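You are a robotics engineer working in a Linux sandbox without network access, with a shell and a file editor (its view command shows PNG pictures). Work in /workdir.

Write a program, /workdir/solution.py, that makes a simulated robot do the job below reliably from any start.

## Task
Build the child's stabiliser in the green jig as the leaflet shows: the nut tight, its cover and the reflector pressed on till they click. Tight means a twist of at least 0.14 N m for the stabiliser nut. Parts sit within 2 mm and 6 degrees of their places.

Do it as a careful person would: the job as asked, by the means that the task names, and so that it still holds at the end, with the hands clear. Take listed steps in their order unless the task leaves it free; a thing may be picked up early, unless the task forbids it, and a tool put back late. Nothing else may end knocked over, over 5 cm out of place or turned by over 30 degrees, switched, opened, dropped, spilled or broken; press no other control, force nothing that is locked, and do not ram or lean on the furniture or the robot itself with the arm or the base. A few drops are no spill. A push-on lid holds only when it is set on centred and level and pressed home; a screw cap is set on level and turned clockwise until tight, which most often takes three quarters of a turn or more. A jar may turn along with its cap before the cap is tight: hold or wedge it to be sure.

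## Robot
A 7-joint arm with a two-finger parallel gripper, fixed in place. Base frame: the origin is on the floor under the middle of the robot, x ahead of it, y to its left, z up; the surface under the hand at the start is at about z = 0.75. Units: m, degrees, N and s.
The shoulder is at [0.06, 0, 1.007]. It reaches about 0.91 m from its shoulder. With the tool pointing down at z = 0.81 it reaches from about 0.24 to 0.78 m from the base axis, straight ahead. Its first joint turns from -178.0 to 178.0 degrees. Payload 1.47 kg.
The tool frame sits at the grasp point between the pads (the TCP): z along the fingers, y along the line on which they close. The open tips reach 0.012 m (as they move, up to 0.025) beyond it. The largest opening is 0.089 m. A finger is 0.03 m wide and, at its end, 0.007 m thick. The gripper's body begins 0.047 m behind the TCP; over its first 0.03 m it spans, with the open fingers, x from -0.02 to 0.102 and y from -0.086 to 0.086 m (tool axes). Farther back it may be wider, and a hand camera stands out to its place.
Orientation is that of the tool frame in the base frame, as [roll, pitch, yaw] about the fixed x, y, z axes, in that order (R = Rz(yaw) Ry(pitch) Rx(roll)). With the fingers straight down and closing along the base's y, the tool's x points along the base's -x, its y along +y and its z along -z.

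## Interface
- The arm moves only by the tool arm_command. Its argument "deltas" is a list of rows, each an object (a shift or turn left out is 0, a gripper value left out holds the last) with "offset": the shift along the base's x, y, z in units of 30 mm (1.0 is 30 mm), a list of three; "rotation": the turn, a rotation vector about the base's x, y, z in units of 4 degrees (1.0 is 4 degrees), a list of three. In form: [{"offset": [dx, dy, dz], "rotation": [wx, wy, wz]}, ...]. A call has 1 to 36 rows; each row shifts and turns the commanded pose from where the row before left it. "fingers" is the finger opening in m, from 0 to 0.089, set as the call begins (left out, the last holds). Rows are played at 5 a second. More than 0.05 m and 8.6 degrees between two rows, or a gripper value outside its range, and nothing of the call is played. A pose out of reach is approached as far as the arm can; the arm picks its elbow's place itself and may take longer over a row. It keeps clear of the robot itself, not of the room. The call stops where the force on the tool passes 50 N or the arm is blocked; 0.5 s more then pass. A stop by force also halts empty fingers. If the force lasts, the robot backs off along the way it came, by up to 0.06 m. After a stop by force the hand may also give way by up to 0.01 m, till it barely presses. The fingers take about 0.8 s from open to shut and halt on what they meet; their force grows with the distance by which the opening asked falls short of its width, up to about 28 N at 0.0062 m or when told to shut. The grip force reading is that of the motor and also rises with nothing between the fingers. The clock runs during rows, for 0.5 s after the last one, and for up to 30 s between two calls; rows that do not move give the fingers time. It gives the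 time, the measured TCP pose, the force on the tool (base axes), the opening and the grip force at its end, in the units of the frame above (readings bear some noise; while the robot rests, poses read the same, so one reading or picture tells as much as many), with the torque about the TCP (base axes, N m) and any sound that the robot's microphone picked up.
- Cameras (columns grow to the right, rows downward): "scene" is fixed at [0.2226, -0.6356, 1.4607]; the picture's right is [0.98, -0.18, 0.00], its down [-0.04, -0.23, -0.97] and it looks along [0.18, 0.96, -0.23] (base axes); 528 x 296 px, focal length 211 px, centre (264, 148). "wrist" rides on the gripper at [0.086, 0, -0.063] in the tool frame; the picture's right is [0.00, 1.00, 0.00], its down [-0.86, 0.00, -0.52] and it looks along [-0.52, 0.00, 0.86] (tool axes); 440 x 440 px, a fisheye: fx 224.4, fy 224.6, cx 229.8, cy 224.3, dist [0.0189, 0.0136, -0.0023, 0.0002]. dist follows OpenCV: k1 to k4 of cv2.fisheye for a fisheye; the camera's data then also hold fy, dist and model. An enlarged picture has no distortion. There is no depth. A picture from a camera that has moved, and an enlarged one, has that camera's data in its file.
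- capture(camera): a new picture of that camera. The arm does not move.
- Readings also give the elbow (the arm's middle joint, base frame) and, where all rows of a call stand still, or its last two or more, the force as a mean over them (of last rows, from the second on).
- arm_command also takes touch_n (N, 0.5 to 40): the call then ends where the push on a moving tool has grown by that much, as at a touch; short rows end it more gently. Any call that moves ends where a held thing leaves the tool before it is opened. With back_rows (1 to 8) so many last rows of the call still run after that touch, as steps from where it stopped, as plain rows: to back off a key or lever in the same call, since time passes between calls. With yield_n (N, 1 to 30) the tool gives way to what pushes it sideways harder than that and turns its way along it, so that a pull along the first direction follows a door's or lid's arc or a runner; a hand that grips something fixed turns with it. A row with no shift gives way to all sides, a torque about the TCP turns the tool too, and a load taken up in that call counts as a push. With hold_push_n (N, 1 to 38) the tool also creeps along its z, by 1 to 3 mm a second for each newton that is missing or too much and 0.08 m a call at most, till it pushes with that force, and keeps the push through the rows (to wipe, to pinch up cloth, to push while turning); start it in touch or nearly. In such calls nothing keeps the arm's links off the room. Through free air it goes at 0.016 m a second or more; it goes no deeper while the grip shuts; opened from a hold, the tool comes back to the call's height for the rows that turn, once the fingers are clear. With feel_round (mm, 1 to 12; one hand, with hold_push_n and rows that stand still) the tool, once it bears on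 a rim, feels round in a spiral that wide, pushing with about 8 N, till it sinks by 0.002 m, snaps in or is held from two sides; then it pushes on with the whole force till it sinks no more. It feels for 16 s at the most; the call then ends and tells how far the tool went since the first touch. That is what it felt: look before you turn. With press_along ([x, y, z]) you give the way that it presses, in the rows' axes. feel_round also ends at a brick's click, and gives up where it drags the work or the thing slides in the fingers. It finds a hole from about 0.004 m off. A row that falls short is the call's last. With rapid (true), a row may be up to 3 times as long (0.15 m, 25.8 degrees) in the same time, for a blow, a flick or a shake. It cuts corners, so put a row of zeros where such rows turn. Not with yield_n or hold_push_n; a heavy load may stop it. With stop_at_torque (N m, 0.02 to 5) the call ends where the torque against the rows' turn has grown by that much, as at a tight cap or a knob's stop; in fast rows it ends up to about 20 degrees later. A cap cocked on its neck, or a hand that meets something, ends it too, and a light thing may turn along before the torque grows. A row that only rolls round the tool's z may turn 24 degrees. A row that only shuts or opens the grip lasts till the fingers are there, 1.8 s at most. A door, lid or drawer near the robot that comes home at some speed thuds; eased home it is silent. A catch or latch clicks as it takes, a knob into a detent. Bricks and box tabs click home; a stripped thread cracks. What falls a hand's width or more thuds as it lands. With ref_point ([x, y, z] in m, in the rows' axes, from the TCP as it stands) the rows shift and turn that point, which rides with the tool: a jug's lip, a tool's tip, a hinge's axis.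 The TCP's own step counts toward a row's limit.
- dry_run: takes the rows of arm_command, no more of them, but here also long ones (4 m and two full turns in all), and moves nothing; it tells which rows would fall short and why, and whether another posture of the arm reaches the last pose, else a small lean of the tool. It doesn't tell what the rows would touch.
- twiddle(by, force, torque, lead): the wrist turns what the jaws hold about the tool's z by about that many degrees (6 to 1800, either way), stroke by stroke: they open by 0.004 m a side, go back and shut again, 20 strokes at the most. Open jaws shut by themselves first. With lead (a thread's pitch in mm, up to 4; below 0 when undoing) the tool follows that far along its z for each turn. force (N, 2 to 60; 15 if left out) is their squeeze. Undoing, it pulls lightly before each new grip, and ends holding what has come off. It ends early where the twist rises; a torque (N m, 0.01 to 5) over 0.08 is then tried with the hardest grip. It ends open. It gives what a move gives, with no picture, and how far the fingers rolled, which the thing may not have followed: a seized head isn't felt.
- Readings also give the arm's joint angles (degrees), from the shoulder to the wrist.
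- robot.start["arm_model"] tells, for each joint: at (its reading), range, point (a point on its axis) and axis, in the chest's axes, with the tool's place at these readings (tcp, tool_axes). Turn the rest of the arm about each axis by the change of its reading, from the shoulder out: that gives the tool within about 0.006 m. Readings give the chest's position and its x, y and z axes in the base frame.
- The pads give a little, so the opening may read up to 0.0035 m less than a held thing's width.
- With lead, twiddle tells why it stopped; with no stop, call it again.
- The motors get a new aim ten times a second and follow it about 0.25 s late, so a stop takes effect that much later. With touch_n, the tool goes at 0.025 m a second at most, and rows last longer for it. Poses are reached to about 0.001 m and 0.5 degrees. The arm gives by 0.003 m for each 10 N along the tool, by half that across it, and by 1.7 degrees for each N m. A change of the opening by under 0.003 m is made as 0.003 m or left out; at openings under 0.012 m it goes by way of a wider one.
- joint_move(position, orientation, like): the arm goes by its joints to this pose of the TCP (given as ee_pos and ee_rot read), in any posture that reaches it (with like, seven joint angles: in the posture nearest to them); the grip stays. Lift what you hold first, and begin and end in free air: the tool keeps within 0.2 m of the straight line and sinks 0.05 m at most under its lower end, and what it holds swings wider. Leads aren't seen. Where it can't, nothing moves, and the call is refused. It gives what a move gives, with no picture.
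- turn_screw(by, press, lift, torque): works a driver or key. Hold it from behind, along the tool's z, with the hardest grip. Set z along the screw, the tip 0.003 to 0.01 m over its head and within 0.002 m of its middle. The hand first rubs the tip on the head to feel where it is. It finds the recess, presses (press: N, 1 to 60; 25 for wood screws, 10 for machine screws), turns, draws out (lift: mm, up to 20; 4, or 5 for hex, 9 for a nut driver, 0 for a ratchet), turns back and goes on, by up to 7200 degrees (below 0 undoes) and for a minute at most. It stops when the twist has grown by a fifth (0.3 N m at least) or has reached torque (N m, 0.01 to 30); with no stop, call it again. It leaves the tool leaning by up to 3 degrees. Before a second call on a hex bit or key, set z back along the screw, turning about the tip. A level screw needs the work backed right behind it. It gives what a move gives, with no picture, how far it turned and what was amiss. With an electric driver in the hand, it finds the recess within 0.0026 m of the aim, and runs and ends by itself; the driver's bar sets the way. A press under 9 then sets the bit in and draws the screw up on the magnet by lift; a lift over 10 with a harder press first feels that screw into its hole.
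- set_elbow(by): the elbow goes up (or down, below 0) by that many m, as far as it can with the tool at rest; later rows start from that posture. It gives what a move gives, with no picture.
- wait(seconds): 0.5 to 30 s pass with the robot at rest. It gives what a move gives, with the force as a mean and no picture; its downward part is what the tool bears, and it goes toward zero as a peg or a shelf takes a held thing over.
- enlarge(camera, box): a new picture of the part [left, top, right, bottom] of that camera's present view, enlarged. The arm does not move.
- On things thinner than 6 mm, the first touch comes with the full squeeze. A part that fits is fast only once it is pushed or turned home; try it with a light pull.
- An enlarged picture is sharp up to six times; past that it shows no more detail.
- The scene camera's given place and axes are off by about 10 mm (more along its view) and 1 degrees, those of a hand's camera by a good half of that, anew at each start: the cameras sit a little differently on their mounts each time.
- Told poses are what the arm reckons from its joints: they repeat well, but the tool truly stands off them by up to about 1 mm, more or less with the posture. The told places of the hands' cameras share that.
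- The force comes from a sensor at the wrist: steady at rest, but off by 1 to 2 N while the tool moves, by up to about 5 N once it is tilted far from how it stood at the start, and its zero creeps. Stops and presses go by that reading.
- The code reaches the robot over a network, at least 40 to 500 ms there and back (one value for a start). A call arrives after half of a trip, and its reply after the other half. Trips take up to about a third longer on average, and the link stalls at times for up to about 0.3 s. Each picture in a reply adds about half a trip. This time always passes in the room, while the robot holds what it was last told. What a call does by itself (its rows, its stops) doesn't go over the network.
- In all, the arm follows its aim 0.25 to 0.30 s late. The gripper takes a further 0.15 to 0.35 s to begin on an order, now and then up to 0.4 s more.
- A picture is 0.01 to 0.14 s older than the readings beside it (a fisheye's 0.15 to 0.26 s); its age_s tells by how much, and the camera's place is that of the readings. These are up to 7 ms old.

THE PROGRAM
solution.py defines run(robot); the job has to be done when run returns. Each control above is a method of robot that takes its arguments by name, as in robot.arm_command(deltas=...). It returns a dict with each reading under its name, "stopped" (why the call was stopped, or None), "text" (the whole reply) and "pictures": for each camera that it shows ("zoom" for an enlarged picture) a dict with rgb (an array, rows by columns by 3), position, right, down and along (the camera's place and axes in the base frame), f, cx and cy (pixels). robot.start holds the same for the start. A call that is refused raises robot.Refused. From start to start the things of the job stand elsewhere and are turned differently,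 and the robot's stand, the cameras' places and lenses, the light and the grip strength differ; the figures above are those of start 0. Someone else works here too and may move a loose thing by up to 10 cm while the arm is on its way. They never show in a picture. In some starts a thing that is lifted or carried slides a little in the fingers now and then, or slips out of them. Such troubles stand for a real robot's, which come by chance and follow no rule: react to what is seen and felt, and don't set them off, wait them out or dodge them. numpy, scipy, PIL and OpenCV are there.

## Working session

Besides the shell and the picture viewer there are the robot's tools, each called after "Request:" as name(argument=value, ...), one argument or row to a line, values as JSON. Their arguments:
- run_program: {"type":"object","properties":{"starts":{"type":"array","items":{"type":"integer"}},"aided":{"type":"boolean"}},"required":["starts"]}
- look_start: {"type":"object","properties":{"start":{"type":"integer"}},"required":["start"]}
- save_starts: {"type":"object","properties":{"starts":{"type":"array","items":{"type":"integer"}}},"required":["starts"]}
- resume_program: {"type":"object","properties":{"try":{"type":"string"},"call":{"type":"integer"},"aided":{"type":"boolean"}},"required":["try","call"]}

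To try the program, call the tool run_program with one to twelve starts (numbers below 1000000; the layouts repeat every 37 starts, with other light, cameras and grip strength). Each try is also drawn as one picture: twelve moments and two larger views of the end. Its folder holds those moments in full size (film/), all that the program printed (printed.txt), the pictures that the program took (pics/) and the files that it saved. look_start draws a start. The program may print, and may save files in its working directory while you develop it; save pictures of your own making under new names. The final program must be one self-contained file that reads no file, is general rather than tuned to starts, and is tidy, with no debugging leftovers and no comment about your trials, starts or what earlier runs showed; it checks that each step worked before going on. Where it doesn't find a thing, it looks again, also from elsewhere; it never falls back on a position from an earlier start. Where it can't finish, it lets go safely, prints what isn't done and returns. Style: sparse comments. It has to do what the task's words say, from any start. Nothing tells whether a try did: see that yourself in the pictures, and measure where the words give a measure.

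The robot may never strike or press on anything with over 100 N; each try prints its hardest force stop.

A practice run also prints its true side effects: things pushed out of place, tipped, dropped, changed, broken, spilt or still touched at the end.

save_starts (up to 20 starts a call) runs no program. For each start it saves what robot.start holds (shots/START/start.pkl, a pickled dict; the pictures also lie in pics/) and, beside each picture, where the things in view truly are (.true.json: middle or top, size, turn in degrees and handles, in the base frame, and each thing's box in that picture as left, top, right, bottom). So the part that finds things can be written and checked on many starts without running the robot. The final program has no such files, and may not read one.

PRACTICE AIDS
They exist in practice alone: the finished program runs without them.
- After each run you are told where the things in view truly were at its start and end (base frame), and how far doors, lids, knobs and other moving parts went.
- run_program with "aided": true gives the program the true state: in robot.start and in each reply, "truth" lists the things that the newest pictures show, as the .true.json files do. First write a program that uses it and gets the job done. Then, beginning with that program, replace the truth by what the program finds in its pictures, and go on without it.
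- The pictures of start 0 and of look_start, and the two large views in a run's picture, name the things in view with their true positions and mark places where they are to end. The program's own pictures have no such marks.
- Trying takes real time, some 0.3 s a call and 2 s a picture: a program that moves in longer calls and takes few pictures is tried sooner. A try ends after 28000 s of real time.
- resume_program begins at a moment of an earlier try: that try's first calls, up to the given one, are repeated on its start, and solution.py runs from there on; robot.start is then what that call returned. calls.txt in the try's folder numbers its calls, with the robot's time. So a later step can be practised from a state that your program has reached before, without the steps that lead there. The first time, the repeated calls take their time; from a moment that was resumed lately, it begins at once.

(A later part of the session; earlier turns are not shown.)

View /workdir/runs/042_start16/film.png

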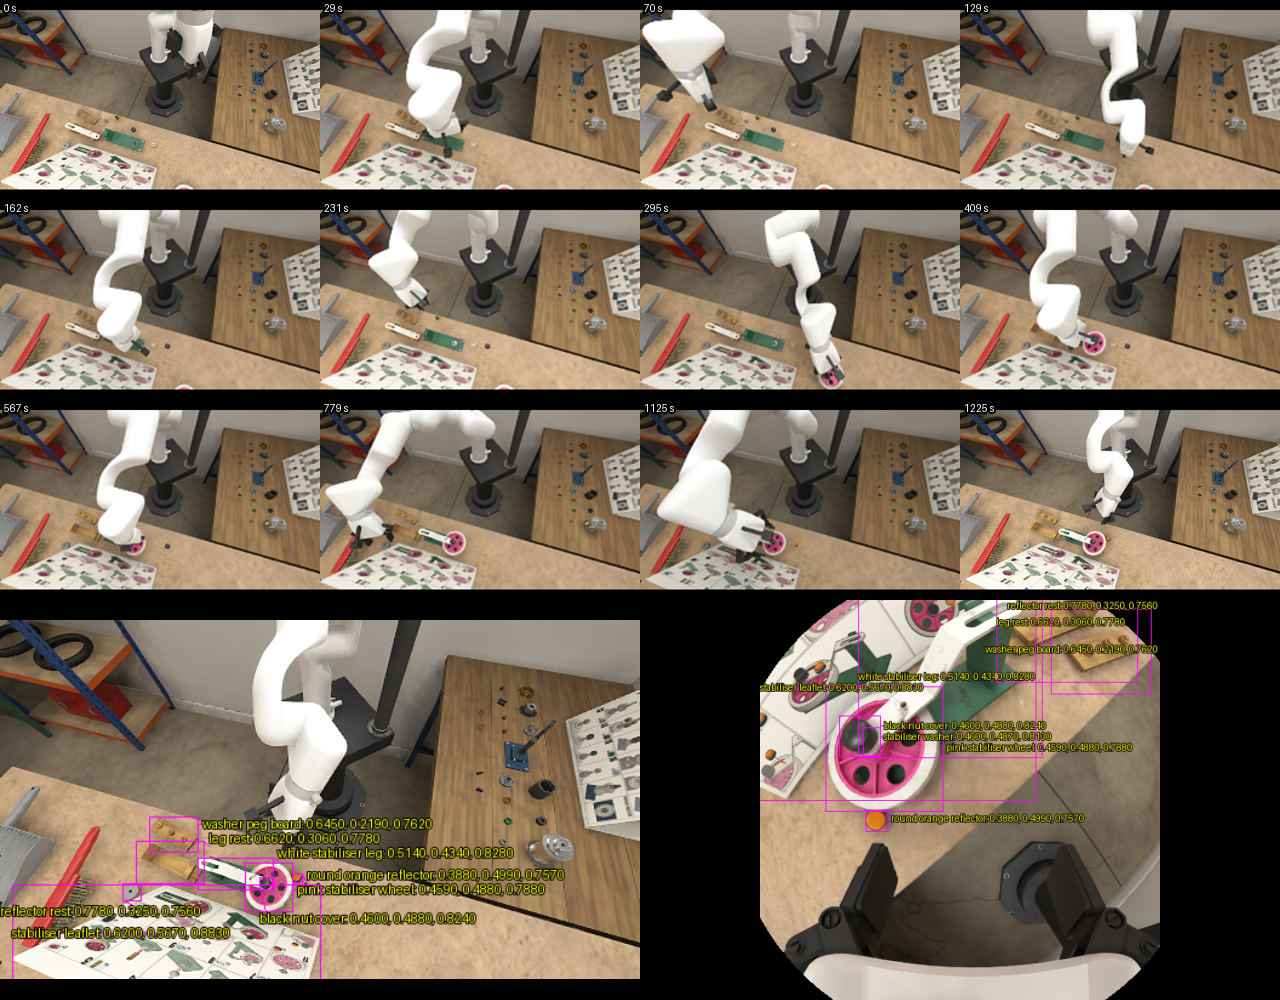

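```bash
cd /workdir; cat src/a_core.py src/b_view.py
```

```text
"""Builds the child's stabiliser in the green jig. Lengths are in mm, angles in degrees."""
from collections import namedtuple
from functools import lru_cache
from itertools import product

import cv2
import numpy as np
from scipy.optimize import least_squares
from scipy.spatial import cKDTree
from scipy.spatial.transform import Rotation

UP = np.array([0.0, 0.0, 1.0])
DOWN = [0, 0, -1]
OPEN = 88.0


class Trouble(Exception):
    """A step did not work."""


class Lost(Exception):
    """The job cannot be finished."""


# ---------------------------------------------------------------- geometry

def vec(*xs):
    return np.array(xs, float)


def norm(v):
    return np.linalg.norm(v, axis=-1)


def wrap(angle, period=360.0):
    return (angle + period / 2) % period - period / 2


def bearing(v):
    return np.degrees(np.arctan2(v[1], v[0]))


def turn(*rotvec):
    return cv2.Rodrigues(np.radians(vec(*rotvec)))[0]


def turn_of(R):
    return np.degrees(Rotation.from_matrix(R).as_rotvec())


class Frame:
    def __init__(self, p, R=np.eye(3)):
        self.p, self.R = np.array(p, float), R

    def __call__(self, *local):
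        return np.asarray(local[0] if len(local) == 1 else local, float) @ self.R.T + self.p

    def __mul__(self, other):
        return Frame(self(other.p), self.R @ other.R)

    def local(self, points):
        return (points - self.p) @ self.R

    def inverse(self):
        return Frame(-self.p @ self.R, self.R.T)

    def moved(self, shift):
        return Frame(self.p + shift, self.R)

    @property
    def yaw(self):
        return bearing(self.R[:, 0])

    @property
    def lean(self):
        return np.degrees(np.arccos(np.clip(self.R[2, 2], -1, 1)))


def upright(p, yaw=0.0):
    return Frame(p, turn(0, 0, yaw))


def tool_frame(p, yaw, tilt=0.0):
    """Fingers down with the camera towards yaw; a tilt swings the camera over the fingertips."""
    return Frame(p, turn(0, 0, yaw) @ turn(0, -tilt, 0) @ np.diag([1.0, -1.0, -1.0]))


def tool_angles(tool):
    yaw = wrap(bearing(tool.R[:, 1]) + 90)
    return yaw, np.degrees(np.arctan2(tool.R[2, 0], -tool.R[2, 2]))


def box_distance(points, middle, half):
    out = np.abs(points - middle) - half
    return norm(np.maximum(out, 0)) + np.minimum(out.max(-1), 0)


class Box:
    def __init__(self, x, y, z, frame=Frame((0, 0, 0))):
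        self.span, self.frame = np.sort(vec(x, y, z)), frame
        self.middle, self.half = self.span.mean(1), np.ptp(self.span, axis=1) / 2

    def at(self, frame):
        return Box(*self.span, frame * self.frame)

    def distance(self, points):
        return box_distance(self.frame.local(points), self.middle, self.half)

    def hides(self, eye, points, margin=0.0):
        eye = self.frame.local(eye)
        way = self.frame.local(points) - eye + 1e-9
        a, b = (self.span[:, 0] - margin - eye) / way, (self.span[:, 1] + margin - eye) / way
        return np.maximum(np.minimum(a, b).max(-1), 0) < np.minimum(np.maximum(a, b).min(-1), 1)

    def skin(self, step=6.0):
        axes = [np.linspace(lo, hi, int(np.ceil((hi - lo) / step)) + 1) for lo, hi in self.span]
        grid = np.stack(np.meshgrid(*axes), -1).reshape(-1, 3)
        return self.frame(grid[((grid == self.span[:, 0]) | (grid == self.span[:, 1])).any(1)])


def drum(radius, low, high):
    """Points on the wall and top of an upright cylinder."""
    rims = [(radius, z) for z in np.linspace(low, high, int((high - low) / 6) + 2)]
    rims += [(r, high) for r in np.arange(0.1, radius, 6)]
    return np.vstack([ring(r, z, int(r * 1.5) + 6)[:, :3] for r, z in rims])


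# Outlines are rows of a point and its tangent.
def ring(radius, z, n=48, start=0.0, end=360.0, x=0.0):
    a = np.radians(start + (np.arange(n) + 0.5) * (end - start) / n)
    return np.c_[x + radius * np.cos(a), radius * np.sin(a), np.full(n, z), -np.sin(a), np.cos(a), np.zeros(n)]


def line(a, b, n=10):
    a, b = vec(*a), vec(*b)
    return np.c_[a + np.linspace(0.1, 0.9, n)[:, None] * (b - a), np.tile((b - a) / norm(b - a), (n, 1))]


def hexagon(flats, z):
    corners = ring(flats / 3 ** 0.5, z, 6)[:, :3]
    return np.vstack([line(corners[k - 1], corners[k], 8) for k in range(6)])


def facing(outline, eye, slope=0):
    """The points of an anticlockwise outline whose face the eye sees. The slope is that of the face's
    normal: 0 on an outer wall, 90 on a top and 180 in a bore."""
    normals = np.cos(np.radians(slope)) * np.cross(outline[:, 3:], UP) + np.sin(np.radians(slope)) * UP
    return outline[(normals * (eye - outline[:, :3])).sum(1) > 0]


def circles(eye, *edges):
    """What the eye sees of a round thing's edges, each given by its radius, height and slope."""
    return np.vstack([facing(ring(radius, z, int(np.clip(5 * radius, 32, 64))), eye, slope) for radius, z, slope in edges])


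def flanks(radius, low, high, eye, n=12):
    """The two side lines of an upright cylinder."""
    away = np.hypot(eye[0], eye[1])
    if away < radius + 25:
        return np.zeros((0, 6))
    angles = np.radians(bearing(eye)) + vec(-1, 1) * np.arccos(radius / away)
    feet = radius * np.c_[np.cos(angles), np.sin(angles)]
    return np.vstack([line((*f, low), (*f, high), n) for f in feet])


# ---------------------------------------------------------------- the arm

def tip_depth(gap):
    """How far the fingertips reach beyond the tool's origin."""
    return np.sqrt(55.0 ** 2 - (gap / 2 - 9.0) ** 2) - 30.0


# The gripper's body, the wrist and the camera.
HAND_BODY = [Box((-22, 22), (-53, 53), (-78, -47)), Box((-28, 28), (-53, 53), (-95, -78)), Box((-39, 39), (-53, 53), (-160, -95)),
             Box((-62, -30), (-18, 18), (-130, -78)), Box((-48, 48), (-62, 62), (-300, -160)),
             Box((66, 108), (-15, 15), (-88, -46)), Box((30, 90), (-7, 7), (-125, -70))]


@lru_cache(None)
def finger_boxes(gap, side=1):
    """A finger from its tip to its root, then its bent outer link in slices."""
    tip, inner = tip_depth(gap), gap / 2
    swing = np.radians(60.5) - np.arcsin((inner - 9) / 55)
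    elbow = 35 + 55.5 * np.cos(swing), -91 + 55.5 * np.sin(swing)
    sizes = [(15.5, inner + 8, tip - 16, tip), (16, inner + 15, tip - 44, tip - 16), (17, inner + 24, -50, tip - 44)]
    cuts = np.linspace(-95, tip - 44, 8)
    for low, high in zip(cuts, cuts[1:]):
        outer = np.interp(np.clip(elbow[1], low, high), (-98, elbow[1] - 3, elbow[1] + 6, tip - 44), (46, elbow[0], elbow[0], inner + 19))
        sizes.append((9, outer + 1, low, high))
    return [Box((-x, x), (side * inner, side * outer), z) for x, outer, *z in sizes]


@lru_cache(None)
def half_hand(gap):
    """The middles and half sizes of the boxes on one side of the hand."""
    boxes = finger_boxes(gap) + HAND_BODY
    return np.array([box.middle for box in boxes]), np.array([box.half for box in boxes])


class Arm:
    def __init__(self, robot):
        self.robot, self.clicks = robot, 0
        self.read(robot.start)
        self.aim = self.tool
        model = robot.start["arm_model"]
        chest = vec(*robot.start["chest position"]) * 1000
        self.zero, self.limits = vec(*model["at"]), np.array(model["range"])
        self.pivots = np.array(model["point"]) * 1000 + chest
        self.axes = np.array(model["axis"]) / norm(np.array(model["axis"]))[:, None]
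        self.home = Frame(vec(*model["tcp"]) * 1000 + chest, self.tool.R)
        self.shoulder = self.pivots[0]

    def read(self, reply):
        self.reply = reply
        self.tool = Frame(vec(*reply["ee_pos"]) * 1000, Rotation.from_euler("xyz", reply["ee_rot"], degrees=True).as_matrix())
        self.gap = reply["finger_gap"] * 1000
        self.force = vec(*reply["wrist_force"])
        self.joints = vec(*reply["joint angles"])
        self.clicks += any(sound in str(reply.get("heard")) for sound in ("snap", "click"))
        return reply

    def forward(self, joints):
        chain, pivots, axes = Frame((0, 0, 0)), [], []
        for pivot, axis, angle in zip(self.pivots, self.axes, joints - self.zero):
            pivots.append(chain(pivot))
            axes.append(chain.R @ axis)
            R = turn(*axis * angle)
            chain = chain * Frame(pivot - R @ pivot, R)
        return chain * self.home, np.array(pivots), np.array(axes)

    def wrist_roll(self, tool):
        return wrap(bearing(tool.p - self.shoulder) - tool_angles(tool)[0])

    def wrist_point(self, tool):
        flange = tool(0, 0, -247)
        out = flange - self.shoulder
        out -= tool.R[:, 2] * (out @ tool.R[:, 2])
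        return flange - 76 * out / norm(out)

    def stretch(self, tool):
        return norm(self.wrist_point(tool) - self.shoulder)

    def wrist_angles(self, tool):
        """About how the last three joints stand for this pose, with the elbow up."""
        out = self.wrist_point(tool) - self.shoulder
        span = norm(out)
        droop = np.degrees(np.arccos(np.clip((351 ** 2 + span ** 2 - 298 ** 2) / (702 * span), -1, 1)) - np.arcsin(out[2] / span)) + 12.75
        along, aside, above = tool.R[:, 2] @ turn(0, 0, bearing(out)) @ turn(0, droop, 0)
        hinge = np.cross(turn(0, 0, bearing(out)) @ turn(0, droop, 0)[:, 0], tool.R[:, 2]) @ tool.R
        return np.degrees([np.arctan2(aside, -above), np.arccos(along), np.arctan2(-hinge[0], -hinge[1])])

    def reaches(self, tool, slack=0):
        twist, bend, roll = self.wrist_angles(tool)
        return 230 - slack < self.stretch(tool) < 641 + slack / 4 and abs(self.wrist_roll(tool)) < 158 + slack \
            and abs(twist) < 95 + slack and bend > 24 - slack and abs(roll) < 160 + slack and tool_angles(tool)[1] < 72 + slack / 4

    def tangled(self):
        return abs(self.joints[6] - self.wrist_angles(self.tool)[2]) > 60 or self.joints[5] < 5

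    def raise_elbow(self):
        """The arm lets its elbow sink sideways to spare the wrist, which brings the forearm near the bench."""
        elbow, wrist = self.forward(self.joints)[1][3:5] - self.shoulder
        if abs(np.cross(wrist, elbow)[2]) / norm(wrist[:2]) > 120 and elbow[2] < 170:
            self.read(self.robot.set_elbow(by=0.25))

    def pulled_in(self, tool):
        inward = (self.shoulder - tool.p) * (1, 1, 0)
        for _ in range(4):
            tool = tool.moved(inward / norm(inward) * max(0, self.stretch(tool) - 640) * 1.2)
        return tool

    def posture(self, tool):
        """Joint angles for the pose with the elbow up."""
        joints = vec(bearing(tool.p - self.shoulder), 20, 0, 90, 0, 70, self.wrist_roll(tool))
        for _ in range(40):
            now, pivots, axes = self.forward(joints)
            miss = np.r_[tool.p - now.p, 300 * np.radians(turn_of(tool.R @ now.R.T))]
            J = np.r_[np.cross(axes, now.p - pivots).T, 300 * axes.T]
            step = np.degrees(J.T @ np.linalg.solve(J @ J.T + 100 * np.eye(6), miss))
            joints = np.clip(joints + step * min(1, 20 / (np.abs(step).max() + 1e-9)), *self.limits.T)
        return joints

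    def swing_to(self, tool):
        angles = Rotation.from_matrix(tool.R).as_euler("xyz", degrees=True)
        self.read(self.robot.joint_move(position=(tool.p / 1000).tolist(), orientation=angles.tolist(),
                                        like=self.posture(tool).tolist()))
        self.aim = self.tool

    def between(self, a, b, step, angle=8.0):
        """Poses from a to b that turn the way round the wrist allows."""
        (yaw_a, tilt_a), (yaw_b, tilt_b) = tool_angles(a), tool_angles(b)
        sweep = wrap(bearing(b.p - self.shoulder) - bearing(a.p - self.shoulder)) - self.wrist_roll(b) + self.wrist_roll(a)
        n = int(max(norm(b.p - a.p) / step, np.hypot(sweep, tilt_b - tilt_a) / angle)) + 1
        return [tool_frame(a.p + (b.p - a.p) * k / n, yaw_a + sweep * k / n, tilt_a + (tilt_b - tilt_a) * k / n)
                for k in range(1, n)] + [b]

    def play(self, steps, **options):
        """Runs steps of shift and turn; tells whether they all ran."""
        rows = []
        for shift, spin in steps:
            n = int(max(norm(shift) / 49, norm(spin) / 8.5)) + 1
            rows += [{"offset": (shift / n / 30).tolist(), "rotation": (spin / n / 4).tolist()}] * n
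        for k in range(0, len(rows), 36):
            if self.read(self.robot.arm_command(deltas=rows[k:k + 36], **options))["stopped"]:
                self.aim = self.tool
                return False
        # The tool scatters round its aim, so each reading corrects the aim only in part.
        miss = self.tool.p - self.aim.p - sum(shift for shift, _ in steps)
        self.aim = self.tool.moved(-0.7 * miss * (norm(miss) < 2))
        return True

    def follow(self, poses, **options):
        steps = [(b.p - a.p, turn_of(b.R @ a.R.T)) for a, b in zip([self.aim] + poses, poses)]
        return self.play(steps + still(2), **options)

    def move(self, tool, step=35.0, **options):
        return self.follow(self.between(self.aim, tool, step), **options)

    def shift(self, by, step=20.0, **options):
        n = int(norm(by) / step) + 1
        return self.play([(by / n, np.zeros(3))] * n + still(2), **options)

    def fingers(self, gap):
        rows = 4 + int(abs(gap - self.gap) / 20)
        self.play(still(rows), fingers=min(gap, OPEN) / 1000)

    def twiddle(self, **options):
        """Turns what is between the fingers, then draws them off it and unwinds the wrist."""
        reply = self.read(self.robot.twiddle(**options))
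        self.aim = self.tool
        self.shift(UP * 25)
        excess = self.joints[6] - np.clip(self.joints[6], -100, 100)
        rows = int(abs(excess) / 8) + 1
        self.play([(np.zeros(3), UP * excess / rows)] * rows + still(2))
        return reply

    def rest(self):
        self.read(self.robot.wait(seconds=0.5))


def still(rows):
    return [(np.zeros(3), np.zeros(3))] * rows


# ---------------------------------------------------------------- pictures

class View:
    """A picture from the hand camera, whose told place is corrected by the mount error."""

    def __init__(self, picture, tool, gap, error):
        self.rgb = picture["rgb"]
        self.smooth = cv2.GaussianBlur(self.rgb.astype(np.float32), (0, 0), 0.8)
        u, _, v = np.linalg.svd(np.c_[picture["right"], picture["down"], picture["along"]])
        self.told = Frame(vec(*picture["position"]) * 1000, u @ v)
        self.focal = vec(picture["f"], picture.get("fy", picture["f"]))
        self.centre = vec(picture["cx"], picture["cy"]) - 0.5
        self.dist = picture.get("dist")
        self.tool, self.gap = tool, gap
        self.eye = self.told * error

    def project(self, points, eye=None):
        d = (eye or self.eye).local(points)
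        if self.dist is None:
            return d[..., :2] / np.maximum(d[..., 2:], 1e-3) * self.focal + self.centre
        r = norm(d[..., :2])[..., None] + 1e-9
        t = np.arctan2(r, d[..., 2:])
        return d[..., :2] / r * t * np.polyval([*self.dist[::-1], 1], t * t) * self.focal + self.centre

    def sample(self, image, pixels):
        flat = pixels.reshape(-1, pixels.shape[-2], 2).astype(np.float32)
        values = cv2.remap(image, flat, None, cv2.INTER_LINEAR, borderMode=cv2.BORDER_REPLICATE)
        return values.reshape(pixels.shape[:-1] + image.shape[2:])

    def shows(self, points, boxes=(), margin=1.0):
        pixels = self.project(points)
        seen = ((pixels > 3) & (pixels < vec(*self.rgb.shape[1::-1]) - 4)).all(-1)
        if self.dist is not None:
            seen &= norm(pixels - self.centre) < 225
        for box in finger_boxes(round(self.gap))[:3] + finger_boxes(round(self.gap), -1)[:3] + HAND_BODY[:1]:
            seen &= ~box.at(self.tool).hides(self.eye.p, points, margin)
        for box in boxes:
            seen &= ~box.hides(self.eye.p, points)
        return seen

    def scale(self, point):
        """Pixels to the millimetre at this point."""
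        return self.focal[0] / (norm(point - self.eye.p) if self.dist is not None else self.eye.local(point)[2])

    def slopes(self, blur):
        brightness = self.smooth.mean(2, keepdims=True) + 60
        dx, dy = (cv2.Sobel(self.smooth, cv2.CV_32F, *order) / 8 * 150 / brightness for order in ((1, 0), (0, 1)))
        return cv2.GaussianBlur(np.dstack([(dx * dx).sum(2), (dx * dy).sum(2), (dy * dy).sum(2)]), (0, 0), blur)

    def ray(self, pixels):
        """The directions of an enlarged picture's pixels."""
        flat = (pixels - self.centre) / self.focal
        return np.concatenate([flat, np.ones_like(flat[..., :1])], -1) @ self.eye.R.T

    def steps_across(self, points, tangents, reach):
        """The picture's colour steps along the outline's normals, out to reach pixels."""
        pixels = self.project(points)
        along = self.project(points + 0.1 * tangents) - pixels
        along /= norm(along)[:, None] + 1e-9
        across = along[:, ::-1] * (1, -1)
        offsets = np.arange(-np.ceil(reach) - 1.5, np.ceil(reach) + 2, 0.5)
        lines = pixels[:, None] + offsets[:, None] * across[:, None]
        colour = sum(self.sample(self.smooth, lines + k * along[:, None]) for k in (-1.5, 0, 1.5)) / 3
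        steps = norm(colour[:, 2:] - colour[:, :-2]) * 150 / (colour[:, 1:-1].mean(2) + 60)
        return pixels, across, offsets[1:-1], steps

    def edges(self, points, tangents, reach):
        """The nearest strong edge across each point: its pixel, normal and weight."""
        reach = max(2.0, reach * self.scale(points.mean(0)))
        pixels, across, offsets, steps = self.steps_across(points, tangents, reach)
        mid = steps[:, 1:-1]
        peak = (mid >= steps[:, 2:]) & (mid >= steps[:, :-2])
        k = np.argmax(peak * np.sqrt(mid) * np.exp(-0.5 * (offsets[1:-1] / reach) ** 2), 1)
        row = np.arange(len(k))
        a, b, c = steps[row, k], steps[row, k + 1], steps[row, k + 2]
        offset = offsets[k + 1] + 0.25 * (a - c) / np.minimum(a - 2 * b + c, -1e-6)
        return pixels + offset[:, None] * across, across, peak[row, k] * np.clip((b - 2) / 6, 0, 1)

    def outline(self, shape, frame, boxes=()):
        edges = shape(frame.local(self.eye.p))
        return edges[self.shows(frame(edges[:, :3]), boxes)]


def rank(views, shape, frames, shifts, boxes=(), blur=0.0, bar=None):
    """Scores the frames, each with the shift that lays the shape on the most edges. With a bar, each
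    point of the outline adds what it scores over that, so that a fuller outline counts for more."""
    scores = np.zeros((len(frames), len(shifts)))
    for view in views:
        tensor = view.slopes(max(1.0, blur * view.scale(frames[0].p)))
        for score, frame in zip(scores, frames):
            edges = view.outline(shape, frame, boxes)
            if len(edges) < 12:
                continue
            points = frame(edges[:, :3])
            along = view.project(points + 0.1 * edges[:, 3:] @ frame.R.T) - view.project(points)
            u, v = (along / (norm(along)[:, None] + 1e-9)).T
            t = view.sample(tensor, view.project(points + shifts[:, None]))
            across = np.sqrt(np.maximum(t[..., 0] * v * v - 2 * t[..., 1] * u * v + t[..., 2] * u * u, 0))
            lengthwise = np.sqrt(np.maximum(t[..., 0] + t[..., 2] - across ** 2, 0))
            hits = np.tanh(np.maximum(across - 1.5 * lengthwise, 0) / (3 if blur else 6))
            score += hits.mean(1) if bar is None else (hits - bar).sum(1)
    return [frames[k].moved(shifts[scores[k].argmax()]) for k in np.argsort(-scores.max(1), kind="stable")]


def search(view, shape, frames, shifts, boxes=()):
    return rank([view], shape, frames, shifts, boxes)[0]


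def spins(frame, angles, pivot=None, axis=UP):
    """The frame turned by each of the angles about an axis through the pivot."""
    pivot = frame.p if pivot is None else pivot
    return [Frame(pivot, turn(*axis * angle)) * frame.moved(-pivot) for angle in angles]


def grid_of(reach, step, a=(1, 0, 0), b=(0, 1, 0)):
    line_ = np.arange(-int(reach / step), int(reach / step) + 1) * step
    return np.array([i * vec(*a) + j * vec(*b) for i in line_ for j in line_])


def cube_of(reach, step):
    return np.array(list(product(np.arange(-int(reach / step), int(reach / step) + 1) * step, repeat=3)))


def softened(misses, width):
    return np.sign(misses) * width * np.sqrt(np.log1p((misses / width) ** 2))


def match(view, shape, frame, reach, boxes=()):
    """Pairs the outline with edges; gives a function for their distance in mm, and their weights."""
    edges = view.outline(shape, frame, boxes)
    if len(edges) < 8:
        return (lambda frame, eye=None: np.zeros(0)), np.zeros(0)
    pixels, across, weight = view.edges(frame(edges[:, :3]), edges[:, 3:] @ frame.R.T, reach)
    scale = view.scale(frame(edges[:, :3].mean(0)))
    return (lambda frame, eye=None: ((view.project(frame(edges[:, :3]), eye) - pixels) * across).sum(1) / scale), weight


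def fit(views, shape, frame, slack, reaches=(1.0, 0.5, 0.3), boxes=(), axes=np.eye(3), prior=None):
    """Lays the shape on the pictures' edges. The slack is the doubt in each shift and turn along the
    axes. Gives the frame and the share of the outline that was found."""
    slack, prior = vec(*slack), prior or frame

    def posed(x):
        return Frame(prior.p + axes @ (x[:3] * slack[:3]), turn(*axes @ (x[3:] * slack[3:])) @ prior.R)

    x = np.r_[(frame.p - prior.p) @ axes, turn_of(frame.R @ prior.R.T) @ axes] / np.maximum(slack, 1e-9) * (slack > 0)
    for reach in reaches:
        pairs = [match(view, shape, posed(x), reach, boxes) for view in views]
        x = least_squares(lambda x: np.concatenate(
            [softened(miss(posed(x)), reach / 2) * weight / 0.25 for miss, weight in pairs] + [x]), x, method="lm").x
    hits = np.concatenate([(np.abs(miss(posed(x))) < max(0.3, 0.8 / view.scale(frame.p))) * weight
                           for view, (miss, weight) in zip(views, pairs)])
    return posed(x), hits.mean() if len(hits) else 0.0


def ramp(x, low, high):
    return np.clip((x - low) / (high - low), 0, 1)


def tints(rgb):
    """Redness, yellowness and brightness on a log scale."""
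    r, g, b = np.moveaxis(np.log(rgb.astype(np.float32) + 10), -1, 0)
    return r - g, g - b, (r + g + b) / 3


def ground(centre, yaw, half_x, half_y, step):
    """A level grid of points."""
    x, y = np.meshgrid(np.arange(-half_x, half_x + step / 2, step), np.arange(-half_y, half_y + step / 2, step))
    return upright(centre, yaw)(np.dstack([x, y, 0 * x]))


class Camera:
    def __init__(self, arm):
        self.arm = arm
        self.error = Frame((0, 0, 0))
        self.mounts = []
        self.lens = self.view(arm.robot.start["pictures"]["wrist"])

    def view(self, picture):
        view = View(picture, self.arm.tool, self.arm.gap, self.error)
        if len(self.mounts) < 40:
            self.mounts.append(self.arm.tool.inverse() * view.told)
            R = Rotation.from_matrix([m.R for m in self.mounts]).mean().as_matrix()
            self.told_mount = Frame(np.mean([m.p for m in self.mounts], 0), R)
        view.tool = view.told * self.told_mount.inverse()
        return view

    @property
    def mount(self):
        return self.told_mount * self.error

    def wide(self):
        return self.view(self.arm.robot.capture(camera="wrist")["pictures"]["wrist"])

    def close(self, point, radius):
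        """An enlarged picture of the ball of this radius round the point."""
        eye = self.arm.tool * self.mount
        half = np.clip(self.lens.focal[0] * np.arctan(radius / norm(point - eye.p)), 32, 130)
        x, y = np.clip(self.lens.project(point, eye), half, vec(*self.lens.rgb.shape[1::-1]) - half)
        box = [float(c) for c in (x - half, y - half, x + half, y + half)]
        return self.view(self.arm.robot.enlarge(camera="wrist", box=box)["pictures"]["zoom"])
```

```bash
cd /workdir; cat src/c_things.py src/c_units.py
```

```text
# ---------------------------------------------------------------- the things

# The jig's frame lies on the bench under the socket, with x towards the post.
PLATE = Box((-42, 168), (-30, 30), (0, 8))
POST = Box((127, 143), (-19, 19), (8, 102))
BOSS_TOP = 18.0
BENCH_FRONT = -121.0
SCREWS = vec((-33, -21, 8), (-33, 21, 8), (159, -21, 8), (159, 21, 8))
JIG_POINTS = np.vstack([Box((-42, 168), (-30, 30), (8, 8)).skin(5), POST.skin(5), drum(20, 8, 13), drum(17, 13, BOSS_TOP)])


def socket_shape(eye):
    return np.vstack([ring(16.9, BOSS_TOP), hexagon(17.6, BOSS_TOP)])


def jig_shape(eye):
    corners = [(-41.7, -29.8, 7.8), (167.6, -29.8, 7.8), (167.6, 29.8, 7.8), (-41.7, 29.8, 7.8)]
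    rim = np.vstack([line(corners[k - 1], corners[k], (14, 44)[k % 2]) for k in range(4)])
    foot = facing(rim, eye) * (1, 1, 0, 1, 1, 1)
    edges = np.vstack([socket_shape(eye), facing(rim, eye, 180), foot])
    return edges[~POST.hides(eye, edges[:, :3], 1.0)]


# The leaflet's frame lies in its sheet, at the middle of the lower edge, with y up the page.
SHEET = Box((-210, 210), (0, 306), (-2, 0))
SHEET_SLOPE = Frame((0, 0, 0), turn(60, 0, 0))
LEAFLET_FOOT = Box((-210, 210), (0, 196), (0, 2))
LEAFLET_POINTS = np.vstack([SHEET_SLOPE(Box((-210, 210), (0, 306), (1, 1)).skin(8)), Box((-210, 210), (160, 196), (2, 2)).skin(10)])


def sheet_shape(eye):
    corners = [(-210, 220, 0), (-210, 0, 0), (210, 0, 0), (210, 220, 0)]
    edges = np.vstack([line(a, b, 40) for a, b in zip(corners, corners[1:])])
    return np.c_[SHEET_SLOPE(edges[:, :3]), edges[:, 3:] @ SHEET_SLOPE.R.T]


def greenness(view):
    red, yellow, _ = tints(view.smooth)
    return ramp(-red, 0.08, 0.2) * ramp(yellow, 0.0, 0.1)


def spot_jig(view, level):
    """The place of a green plate of the jig's size in a wide picture, which way round unknown."""
    points = ground((*view.eye.p[:2], level + 6), 0, 520, 520, 4.0)
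    seen = view.shows(points)
    green = view.sample(greenness(view), view.project(points)) * seen
    bare = view.sample(ramp(tints(view.smooth)[0], 0.03, 0.09), view.project(points)) * seen
    best = (0.0, None)
    for yaw in range(0, 180, 4):
        x, y = np.abs(np.moveaxis(ground((0, 0, 0), -yaw, 132, 132, 4.0)[..., :2], -1, 0))
        inside, around = (x < 100) & (y < 27), (x < 122) & (y < 49) & ((x > 108) | (y > 35))
        score = cv2.filter2D(green, -1, inside / inside.sum()) * cv2.filter2D(bare, -1, around / around.sum())
        if score.max() > best[0]:
            middle = points.reshape(-1, 3)[score.argmax()]
            best = (score.max(), upright((*middle[:2], level), yaw))
    return best[1] if best[0] > 0.45 else None


def spot_leaflet(view, near, bench_tint, reach, swing):
    """The leaflet's place, searched for round the frame given, or None."""
    red, yellow, light = tints(view.smooth)
    paper = ramp(red + yellow - sum(bench_tint[:2]), -0.12, -0.24) * ramp(red, -0.15, -0.08) * ramp(light - bench_tint[2], -0.5, -0.2)
    edges = sheet_shape(None)
    outward = np.cross(edges[:, 3:], SHEET_SLOPE.R[:, 2])
    scores, frames = [], [near]
    for step, turn_step in ((10, 3.0), (3, 1.0)):
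        best, shifts = (0.0, frames[-1]), grid_of(reach, step)
        for angle in np.arange(-swing, swing + 0.1, turn_step):
            frame = frames[-1] * upright((0, 0, 0), angle)
            inner, outer = (view.sample(paper, view.project(frame(edges[::2, :3] + side * outward[::2]) + shifts[:, None]))
                            for side in (-step - 3, step + 3))
            score = (inner * (1 - outer)).mean(1)
            if score.max() > best[0]:
                best = (score.max(), frame.moved(shifts[score.argmax()]))
        scores.append(best[0])
        frames.append(best[1])
        reach, swing = 12, 3
    return fit([view], sheet_shape, frames[-1], (4, 4, 0, 0, 0, 1.5), (4, 2))[0] if max(scores) > 0.4 else None
# A part's frame lies at the foot of its axis.
def bolt_shape(eye):
    head = hexagon(16.9, 6.4)
    head = head[~Box((-5, 5), (-5, 5), (6.4, 65)).hides(eye, head[:, :3])]
    return np.vstack([head, circles(eye, (4.0, 65, 90), (4.85, 64.1, 0)), flanks(4.9, 42, 62, eye)])


def washer_shape(eye):
    """The chamfers can be told from the rims only from the side."""
    if eye[2] > 0.93 * norm(eye):
        return circles(eye, (12.4, 2.3, 90), (5.5, 2.3, 90))
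    return circles(eye, (12.0, 2.5, 90), (12.47, 1.9, 30), (12.47, 0.35, 0), (5.72, 2.5, 90), (5.33, 2.1, 150), (5.33, 0.35, 180))


def bush_shape(eye):
    return np.vstack([circles(eye, (5.28, 33.4, 135), (5.86, 34, 90), (7.1, 34, 90), (7.55, 33.5, 45), (7.55, 0.45, 0)), flanks(7.5, 8, 32, eye)])


def wheel_shape(eye):
    rim = ring(46.95, 21.0, 96)
    return np.vstack([ring(7.8, 32.8), ring(14.7, 33.0), rim[~Box((-14, 14), (-14, 14), (0, 33)).hides(eye, rim[:, :3])]])


def nut_shape(eye):
    return np.vstack([hexagon(16.9, 8.4), facing(hexagon(16.9, 0), eye), ring(5.3, 8.4, 32)])


def cover_shape(eye):
    return np.vstack([circles(eye, (11.95, 15.2, 180), (12.75, 0.4, 0)), flanks(12.85, 1, 13, eye)])


def reflector_shape(eye):
    return circles(eye, (8.92, 15, 90), (10.62, 12.1, 32), (11.5, 11.65, 0), (11.5, 5.05, 0))


# The leg's frame lies under its bolt hole, with x towards the slot.
LEG_BEND = [(0, 0), (65, 0), (99, 36), (152, 36)]
REFLECTOR_HOLE = 42.0


def leg_shape(eye):
    edges = [ring(5.35, 4, 32), ring(2.8, 4, 16, x=REFLECTOR_HOLE), ring(12.9, 4, 24, 90, 270), ring(12.9, 40, 24, -90, 90, 152)]
    for (x0, z0), (x1, z1) in zip(LEG_BEND, LEG_BEND[1:]):
        edges += [line((x0, y, z0 + 4), (x1, y, z1 + 4), 16) for y in (-12.9, 12.9)]
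    return np.vstack(edges)


LEG_BOXES = [Box((-13, 66), (-13, 13), (0, 4)), Box((97, 165), (-13, 13), (36, 40)),
             Box((0, 50), (-13, 13), (0, 4), Frame((65, 0, 0), turn(0, -46.6, 0)))]
LEG_REST = [Box((-8, 152), (-22, 22), (-20, -12)), Box((8, 32), (-22, 22), (-12, 0)), Box((122, 150), (-22, 22), (-12, 36))]
PEG_BOARD = [Box((-25, 25), (-25, 25), (-20, -10)), Box((-3, 3), (-3, 3), (-10, 4))]


class Kind:
    """A sort of part, made of drums or boxes; a period of 60 makes the first drum a hexagon. The fingers
    close to width round the point grip, and their lowest corner stays above low. It counts as seen when
    a picture shows the share bar of its outline."""

    def __init__(self, name, stuffs, from_above, bar, width, grip, low, drums=(), boxes=(), bore=(0, 0), period=0, two_way=False):
        self.name, self.stuffs, self.from_above, self.bar = name, stuffs, from_above, bar
        self.width, self.grip, self.low = width, vec(*grip), low
        self.drums, self.slabs, self.bore, self.period, self.two_way = drums, boxes, bore, period, two_way
        self.boxes = list(boxes) + [Box((-r, r), (-r, r), z) for r, *z in drums]
        self.body = np.vstack([box.skin() for box in boxes] + [drum(*size) for size in drums])
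        self.middle = (self.body.min(0) + self.body.max(0)) / 2
        self.size = np.ptp(self.body, axis=0).max() / 2
        self.round = drums[period == 60:]
        edges = [ring(r, z, min(int(4 * r), 90)) for r, *ends in self.round for z in ends]
        edges += [ring(bore[0], z, int(4 * bore[0])) for z in (0, bore[1])]
        if period == 60:
            radius, _, top = drums[0]
            edges += [hexagon(radius * 3 ** 0.5, z)[::2] for z in (0, top)]
            edges += [line(corner, corner + UP * top, 4) for corner in ring(radius, 0, 6)[:, :3]]
        if boxes:
            edges += [from_above(None), from_above(None) - (0, 0, 4, 0, 0, 0)]
        self.edges = np.vstack(edges)

    def contains(self, points):
        r, z = np.hypot(points[..., 0], points[..., 1]), points[..., 2]
        inside = [(r < radius - (0.2, 1.4)[(radius, low, high) not in self.round]) & (z > low - 0.01) & (z < high + 0.01)
                  for radius, low, high in self.drums] + [box.distance(points) < -0.2 for box in self.slabs]
        return np.any(inside, 0) & ~((r < self.bore[0] + 0.1) & (z < self.bore[1] + 0.1))

    def outline(self, eye):
        """All the edges that the eye sees."""
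        edges = np.vstack([self.edges] + [flanks(r, low, high, eye, int((high - low) / 2)) for r, low, high in self.round])
        way = (eye - self.middle) / norm(eye - self.middle)
        return edges[~self.contains(edges[:, None, :3] + np.geomspace(0.7, 2 * self.size, 16)[:, None] * way).any(1)]

    def shape(self, eye):
        """From above, only the edges that show best."""
        away = eye - self.grip
        return self.from_above(eye) if away[2] > 0.3 * norm(away) else self.outline(eye)


BOLT = Kind("bolt", ["steel", "tinted"], bolt_shape, 0.6, 10, (0, 0, 52), 34, [(9.8, 0, 6.4), (5, 6.4, 65)], period=60)
WASHER = Kind("washer", ["steel", "tinted"], washer_shape, 0.55, 25, (0, 0, 2.5), -2, [(12.5, 0, 2.5)], bore=(5.4, 2.5), two_way=True)
BUSH = Kind("bush", ["brass"], bush_shape, 0.55, 15, (0, 0, 24), 10, [(7.5, 0, 34)], bore=(5.3, 34), two_way=True)
WHEEL = Kind("wheel", ["pink"], wheel_shape, 0.55, 30, (0, 0, 28), 21, [(58, 0, 21), (15, 21, 33)], bore=(7.8, 33))
# Between hub and rim the wheel is sunk.
RECESS, RECESS_FLOOR = 44.0, 13.8
WHEEL.body = np.vstack([WHEEL.body[norm(WHEEL.body[:, :2]) > RECESS], drum(15, RECESS_FLOOR, 33), ring(RECESS, 21, 120)[:, :3],
                        *(ring(r, RECESS_FLOOR, int(r))[:, :3] for r in (22, 30, 38))])
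LEG = Kind("leg", ["steel"], leg_shape, 0.4, 26, (58, 0, 2), -7, boxes=LEG_BOXES, period=360)
NUT = Kind("nut", ["steel", "tinted"], nut_shape, 0.62, 17, (0, 0, 5.5), 1.6, [(9.8, 0, 8.4)], bore=(5.3, 8.4), period=60, two_way=True)
COVER = Kind("cover", ["black", "steel"], cover_shape, 0.7, 26, (0, 0, 9), 2, [(12.9, 0, 15), (1, 15, 18)], bore=(10.5, 14))
REFLECTOR = Kind("reflector", ["orange", "black", "steel"], reflector_shape, 0.7, 23, (0, 0, 10), 6, [(2.6, 0, 5), (11.5, 5, 12.2), (9.5, 12.2, 14.8)])


class Part:
    def __init__(self, kind, frame, fallen=False):
        self.kind, self.frame, self.fallen = kind, frame, fallen

    @property
    def middle(self):
        return self.frame(self.kind.middle)

    def points(self):
        return self.frame(self.kind.body)


def colours(view, bench_tint, boxes):
    """Maps of how well each pixel of an enlarged picture shows each stuff, and of what is in sight."""
    red, yellow, light = (tint - bench for tint, bench in zip(tints(view.smooth), bench_tint))
    grey = ramp(red + yellow, -0.13, -0.25) * ramp(red, -0.36, -0.27) * ramp(red, 0.05, -0.03)
    maps = {"steel": grey * ramp(light, -0.85, -0.45), "black": grey * ramp(light, -0.25, -0.5),
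            "pink": ramp(red, 0.1, 0.25) * ramp(yellow, -0.2, -0.35), "orange": ramp(red, 0.02, 0.1) * ramp(yellow, 0.12, 0.3),
            "brass": ramp(yellow, 0.15, 0.35) * ramp(red, 0.4, 0.3), "dark": ramp(light, -0.7, -1.3),
            "tinted": ramp(yellow, -0.08, -0.16) * ramp(red, 0.4, 0.28) * ramp(red, -0.42, -0.33) * ramp(light, -0.9, -0.6),
            "green": greenness(view), "bench": ramp(np.abs(red + yellow), 0.2, 0.1) * ramp(np.abs(red), 0.12, 0.07) * ramp(light, -1.1, -0.8)}
    maps.update({"no " + name: 1 - shade for name, shade in maps.items()})
    pixels = np.dstack(np.meshgrid(*[np.arange(2.0, size, 4) for size in view.rgb.shape[1::-1]]))
    in_sight = cv2.erode(view.shows(view.eye.p + view.ray(pixels) * 2000, boxes, 3.0).astype(np.float32), np.ones((3, 3)))
    return maps, cv2.resize(in_sight, view.rgb.shape[1::-1])


def rings(z, *radii):
    return np.vstack([ring(r, z, 10)[:, :3] for r in radii])


def bars(x0, x1, y, z0, z1=None):
    return np.vstack([line((x0, side, z0), (x1, side, z0 if z1 is None else z1), 6)[:, :3] for side in (-y, y)])


# The stuffs that show above the spot where a part stands; the leg's spot lies under its flat end.
MARKS = {
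    BOLT: [("steel", rings(65, 2)), ("steel", rings(6.4, 7)), ("no steel", rings(6, 14)), ("no steel", rings(65, 9))],
    WASHER: [("steel", rings(2.5, 7.5, 10.5)), ("no steel", rings(2.5, 3.5)), ("no steel", rings(2.5, 15.5))],
    BUSH: [("brass", rings(34, 6.3)), ("dark", rings(34, 3)), ("no dark", rings(34, 6.8)), ("no brass", rings(34, 11))],
    WHEEL: [("pink", rings(33, 11)), ("pink", rings(21, 44)), ("steel", rings(21, 52)), ("no pink", rings(21, 52))],
    LEG: [("steel", bars(-45, 15, 8, 4)), ("steel", bars(45, 110, 9, 40)), ("steel", bars(15, 49, 7, 4, 40)),
          ("no steel", bars(-50, 15, 18, 4)), ("no steel", bars(50, 110, 18, 40)),
          ("no steel", bars(66, 102, 1, 40)), ("no steel", rings(4, 2) - (50, 0, 0))],
    NUT: [("steel", rings(8.4, 7)), ("no steel", rings(8.4, 3)), ("no steel", rings(8.4, 12))],
    COVER: [("black", rings(16, 4, 9)), ("no black", rings(12, 17))],
    REFLECTOR: [("orange", rings(15, 3, 8)), ("no orange", rings(15, 13))],
}


# The leans at which a part stays on level ground.
RESTS = {BOLT: (0, 94), WASHER: (0,), BUSH: (0, 90), WHEEL: (0,), LEG: (), NUT: (0, 90), COVER: (0, 90, 180), REFLECTOR: (0, 29, 180)}


class Sight:
    """An enlarged picture sorted into stuffs."""

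    def __init__(self, view, bench_tint, boxes):
        self.view = view
        self.maps, self.in_sight = colours(view, bench_tint, boxes)

    def read(self, stuff, points):
        """How much of the stuff shows at the points, and whether they are in sight."""
        pixels = self.view.project(points)
        return self.view.sample(self.maps[stuff], pixels), self.view.sample(self.in_sight, pixels)

    def beside(self, known, margin):
        """A map of what is in sight and not among the known points."""
        image = self.in_sight.copy()
        radii = np.clip(margin * self.view.focal[0] / norm(known - self.view.eye.p), 1, 40).astype(int).tolist()
        for pixel, radius in zip(np.clip(self.view.project(known), -999, 999).astype(int).tolist(), radii):
            cv2.circle(image, pixel, radius, 0, -1)
        return image

    def evidence(self, kind, known):
        """A map that is 1 where the part's stuff shows, -1 on plain ground and 0 on known things."""
        free = self.beside(known, 4)
        own = np.max([self.maps[stuff] * (self.in_sight if stuff in ("pink", "orange") else free) for stuff in kind.stuffs], 0)
        plain = np.max([self.maps[stuff] for stuff in ("bench", "green", "pink") if stuff not in kind.stuffs], 0)
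        return (own - plain * (1 - own) * self.in_sight).astype(np.float32)

    def likeness(self, marks, spots, R):
        score, sure = np.ones(len(spots)), np.ones(len(spots))
        for stuff, points in marks:
            shade, seen = self.read(stuff, spots[:, None] + points @ R.T)
            score *= (shade * seen).sum(1) / (seen.sum(1) + 1e-6)
            sure = np.minimum(sure, ramp(seen.mean(1), 0.5, 0.9))
        return score, sure


def spot_parts(sights, kind, spots):
    """Scores and frames of the likeliest places of an upright part among the spots."""
    stuff, points = MARKS[kind][0]
    probe, headings, origin = (UP * 4, range(0, 360, 4), (-50, 0, 0)) if kind is LEG else (points[0], (0,), (0, 0, 0))
    hints = [sight.read(stuff, spots + probe) for sight in sights]
    near = spots[sum(shade * seen for shade, seen in hints) > 0.3 * sum(seen for _, seen in hints) + 0.1][:30000]
    found = []
    for heading in headings if len(near) else ():
        scores, sure = np.moveaxis([sight.likeness(MARKS[kind], near, turn(0, 0, heading)) for sight in sights], 1, 0)
        score = (scores * sure).sum(0) / np.maximum(sure.sum(0), 1)
        for _ in range(5):
            best = score.argmax()
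            if score[best] > 0.15:
                found.append((score[best], upright(near[best], heading) * Frame(origin)))
            score[norm(near - near[best]) < 15] = 0
    return sorted(found, key=lambda find: -find[0])


def blobs(sight, kind, known, level):
    """The places, at about that level, of patches that may be the part."""
    view = sight.view
    patches = cv2.morphologyEx((sight.evidence(kind, known) > 0.5).astype(np.uint8), cv2.MORPH_OPEN, np.ones((3, 3)))
    _, _, stats, middles = cv2.connectedComponentsWithStats(cv2.morphologyEx(patches, cv2.MORPH_CLOSE, np.ones((5, 5))))
    for (_, _, wide, high, area), way in zip(stats[1:], view.ray(middles[1:])):
        point = view.eye.p + way * (level - view.eye.p[2]) / way[2]
        scale = view.scale(point)
        if area / scale ** 2 > 5 * kind.size and max(wide, high) / scale < 2.7 * kind.size + 4:
            yield point


def attitudes(kind):
    """The turns in which a part may have come to lie."""
    if kind is LEG:
        return np.array([turn(0, 0, yaw) @ turn(0, pitch, 0) @ turn(roll, 0, 0)
                         for yaw, pitch, roll in product(range(0, 360, 5), range(-28, 29, 7), (0, 18, -18, 90, -90, 180))])
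    lowest = 0.5 if kind is WHEEL else -0.3 if kind is BOLT else -0.1 if kind.two_way else -1
    leans = np.degrees(np.arccos(np.linspace(1, lowest, int(min(0.75 * kind.size ** 2, 600) * (1 - lowest)))))
    return np.array([turn(0, 0, 137.5 * k) @ turn(0, lean, 0) @ turn(0, 0, roll)
                     for k, lean in enumerate(leans) for roll in range(0, 60, 20 if kind is NUT else 60)])


def rough_poses(shade, kind, guess, level):
    """For each patch of space near the guess that looks like the part in all views, the frames that fill it best."""
    step, reach = 1.2 + kind.size / 30, kind.size + 22
    corner = vec(*guess[:2] - reach - 2 * kind.size, level - 2 * kind.size)
    shape = ((vec(*guess[:2] + reach + 2 * kind.size, level + 120 + 2 * kind.size) - corner) / step).astype(int)
    cells = corner + step * np.indices(shape).reshape(3, -1).T
    inside = (np.abs(cells - vec(*guess[:2], level + 60)) < (reach + kind.size, reach + kind.size, 64)).all(1)
    volume = np.full(len(cells), -1, np.float32)
    volume[inside] = np.concatenate([shade(chunk) for chunk in np.array_split(cells[inside], 40)])
    cells = cells[(volume > 0.55) & (norm((cells - guess)[:, :2]) < reach) & (cells[:, 2] > level)]
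    strides, centre, turns = (shape[1] * shape[2], shape[2], 1), kind.body.mean(0), attitudes(kind)
    bodies = np.round((kind.body[::len(kind.body) // 60 + 1] - centre) @ turns.transpose(0, 2, 1) / step).astype(int) @ strides
    for _ in range(3):
        if len(cells) < 10:
            return
        crowd = cKDTree(cells).query_ball_point(cells, min(kind.size, 12), return_length=True)
        middle = cells[np.argmax(crowd * np.exp(-(2 * norm((cells - guess)[:, :2]) / reach) ** 2))]
        for _ in range(6):
            middle = cells[norm(cells - middle) < 1.3 * kind.size].mean(0)
        cells = cells[norm(cells - middle) > 1.2 * kind.size]
        places = middle + cube_of(kind.size / 4 - 3, step)
        indices = np.round((places - corner) / step).astype(int) @ strides
        fills = np.array([volume[indices[:, None] + body].mean(1) for body in bodies]) - norm(places - middle) / kind.size / 10
        yield [Frame(places[fills[k].argmax()] - turns[k] @ centre, turns[k]) for k in np.argsort(-fills.max(1))[:200]]


def resting_poses(views, shade, kind, guess, boxes, floor):
    """For each way in which the part can rest on level ground, the frame near the guess that suits the views best."""
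    spots = floor(guess + grid_of(kind.size / 2 + 22, 1.0))
    for lean in RESTS[kind]:
        turns = [turn(0, 0, yaw) @ turn(0, lean, 0) for yaw in (range(0, 360, 8) if lean % 180 else range(0, kind.period or 1, 8))]
        frames = [Frame(guess - R @ kind.middle * (1, 1, 0) - UP * (kind.body @ R[2]).min(), R) for R in turns]
        shifts = spots - guess
        fills = np.mean([shade(point + shifts) for frame in frames[::9] for point in frame(kind.body[::len(kind.body) // 20])], 0)
        shifts = shifts[fills > 0.6 * fills.max()]
        if len(shifts):
            yield rank(views, kind.outline, frames, shifts, boxes, 0.6, 0.3)[0]


def find_pose(sights, kind, guess, known, boxes, floor):
    """The frame of a part that lies anyhow near the guess, from several views, and the share of its outline found."""
    views, maps = [sight.view for sight in sights], [sight.evidence(kind, known) for sight in sights]
    fits, spin = [(0.0, 0.0, None)], 15 * bool(kind.period)

    def shade(points):
        return np.mean([view.sample(image, view.project(points[None])) for view, image in zip(views, maps)], 0)[0]

    def lens_agrees(sight, frame):
        front = frame.local(sight.view.eye.p)[2] > 10
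        orange = sight.read("orange", frame(rings(14 if front else 5, 4, 8)))[0].mean()
        return orange if front else 1 - orange

    def judge(frame, slack, axes, bonus=1.0):
        frame, support = max((fit(views, kind.outline, frame, slack, reaches, boxes, axes)
                              for reaches in ((2.5, 1.5, 1.0, 0.6, 0.4), (0.8, 0.6, 0.5, 0.4))), key=lambda f: f[1])
        points = frame(kind.body)
        merit = (support - 0.25) * sum(len(view.outline(kind.outline, frame, boxes)) for view in views) * (0.6 + shade(points).mean())
        merit *= bonus * ramp((points - floor(points))[:, 2].min(), -12, -5)
        if kind is REFLECTOR:
            merit *= 0.2 + np.mean([lens_agrees(sight, frame) for sight in sights])
        fits.append((merit, support, frame))

    for frame in resting_poses(views, shade, kind, guess, boxes, floor):
        judge(frame, (3, 3, 0.15, 0, 0, 8 * bool(kind.period or frame.lean % 180 > 1)), np.eye(3), 1.25)
        judge(frame, (3, 3, 3, 10, 10, spin), frame.R)
    for frames in rough_poses(shade, kind, guess, floor(guess - 1000)[2]):
        if max(fits, key=lambda f: f[0])[1] > 0.65:
            break
        tried = []
        for frame in rank(views, kind.outline, frames, cube_of(6, 1.2), boxes, 0.8, 0.3):
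            if len(tried) < 8 and all(norm(turn_of(frame.R @ other.R.T)) > 12 if kind is LEG else frame.R[:, 2] @ other.R[:, 2] < 0.985
                                      for other in tried):
                tried.append(frame)
                judge(frame, (3, 3, 3, 10, 10, spin), frame.R)
    _, support, frame = max(fits, key=lambda f: f[0])
    if support and kind.two_way and frame.lean > 90:
        frame = frame * Frame(2 * kind.middle, turn(0, 180, 0))
    return frame, support
```

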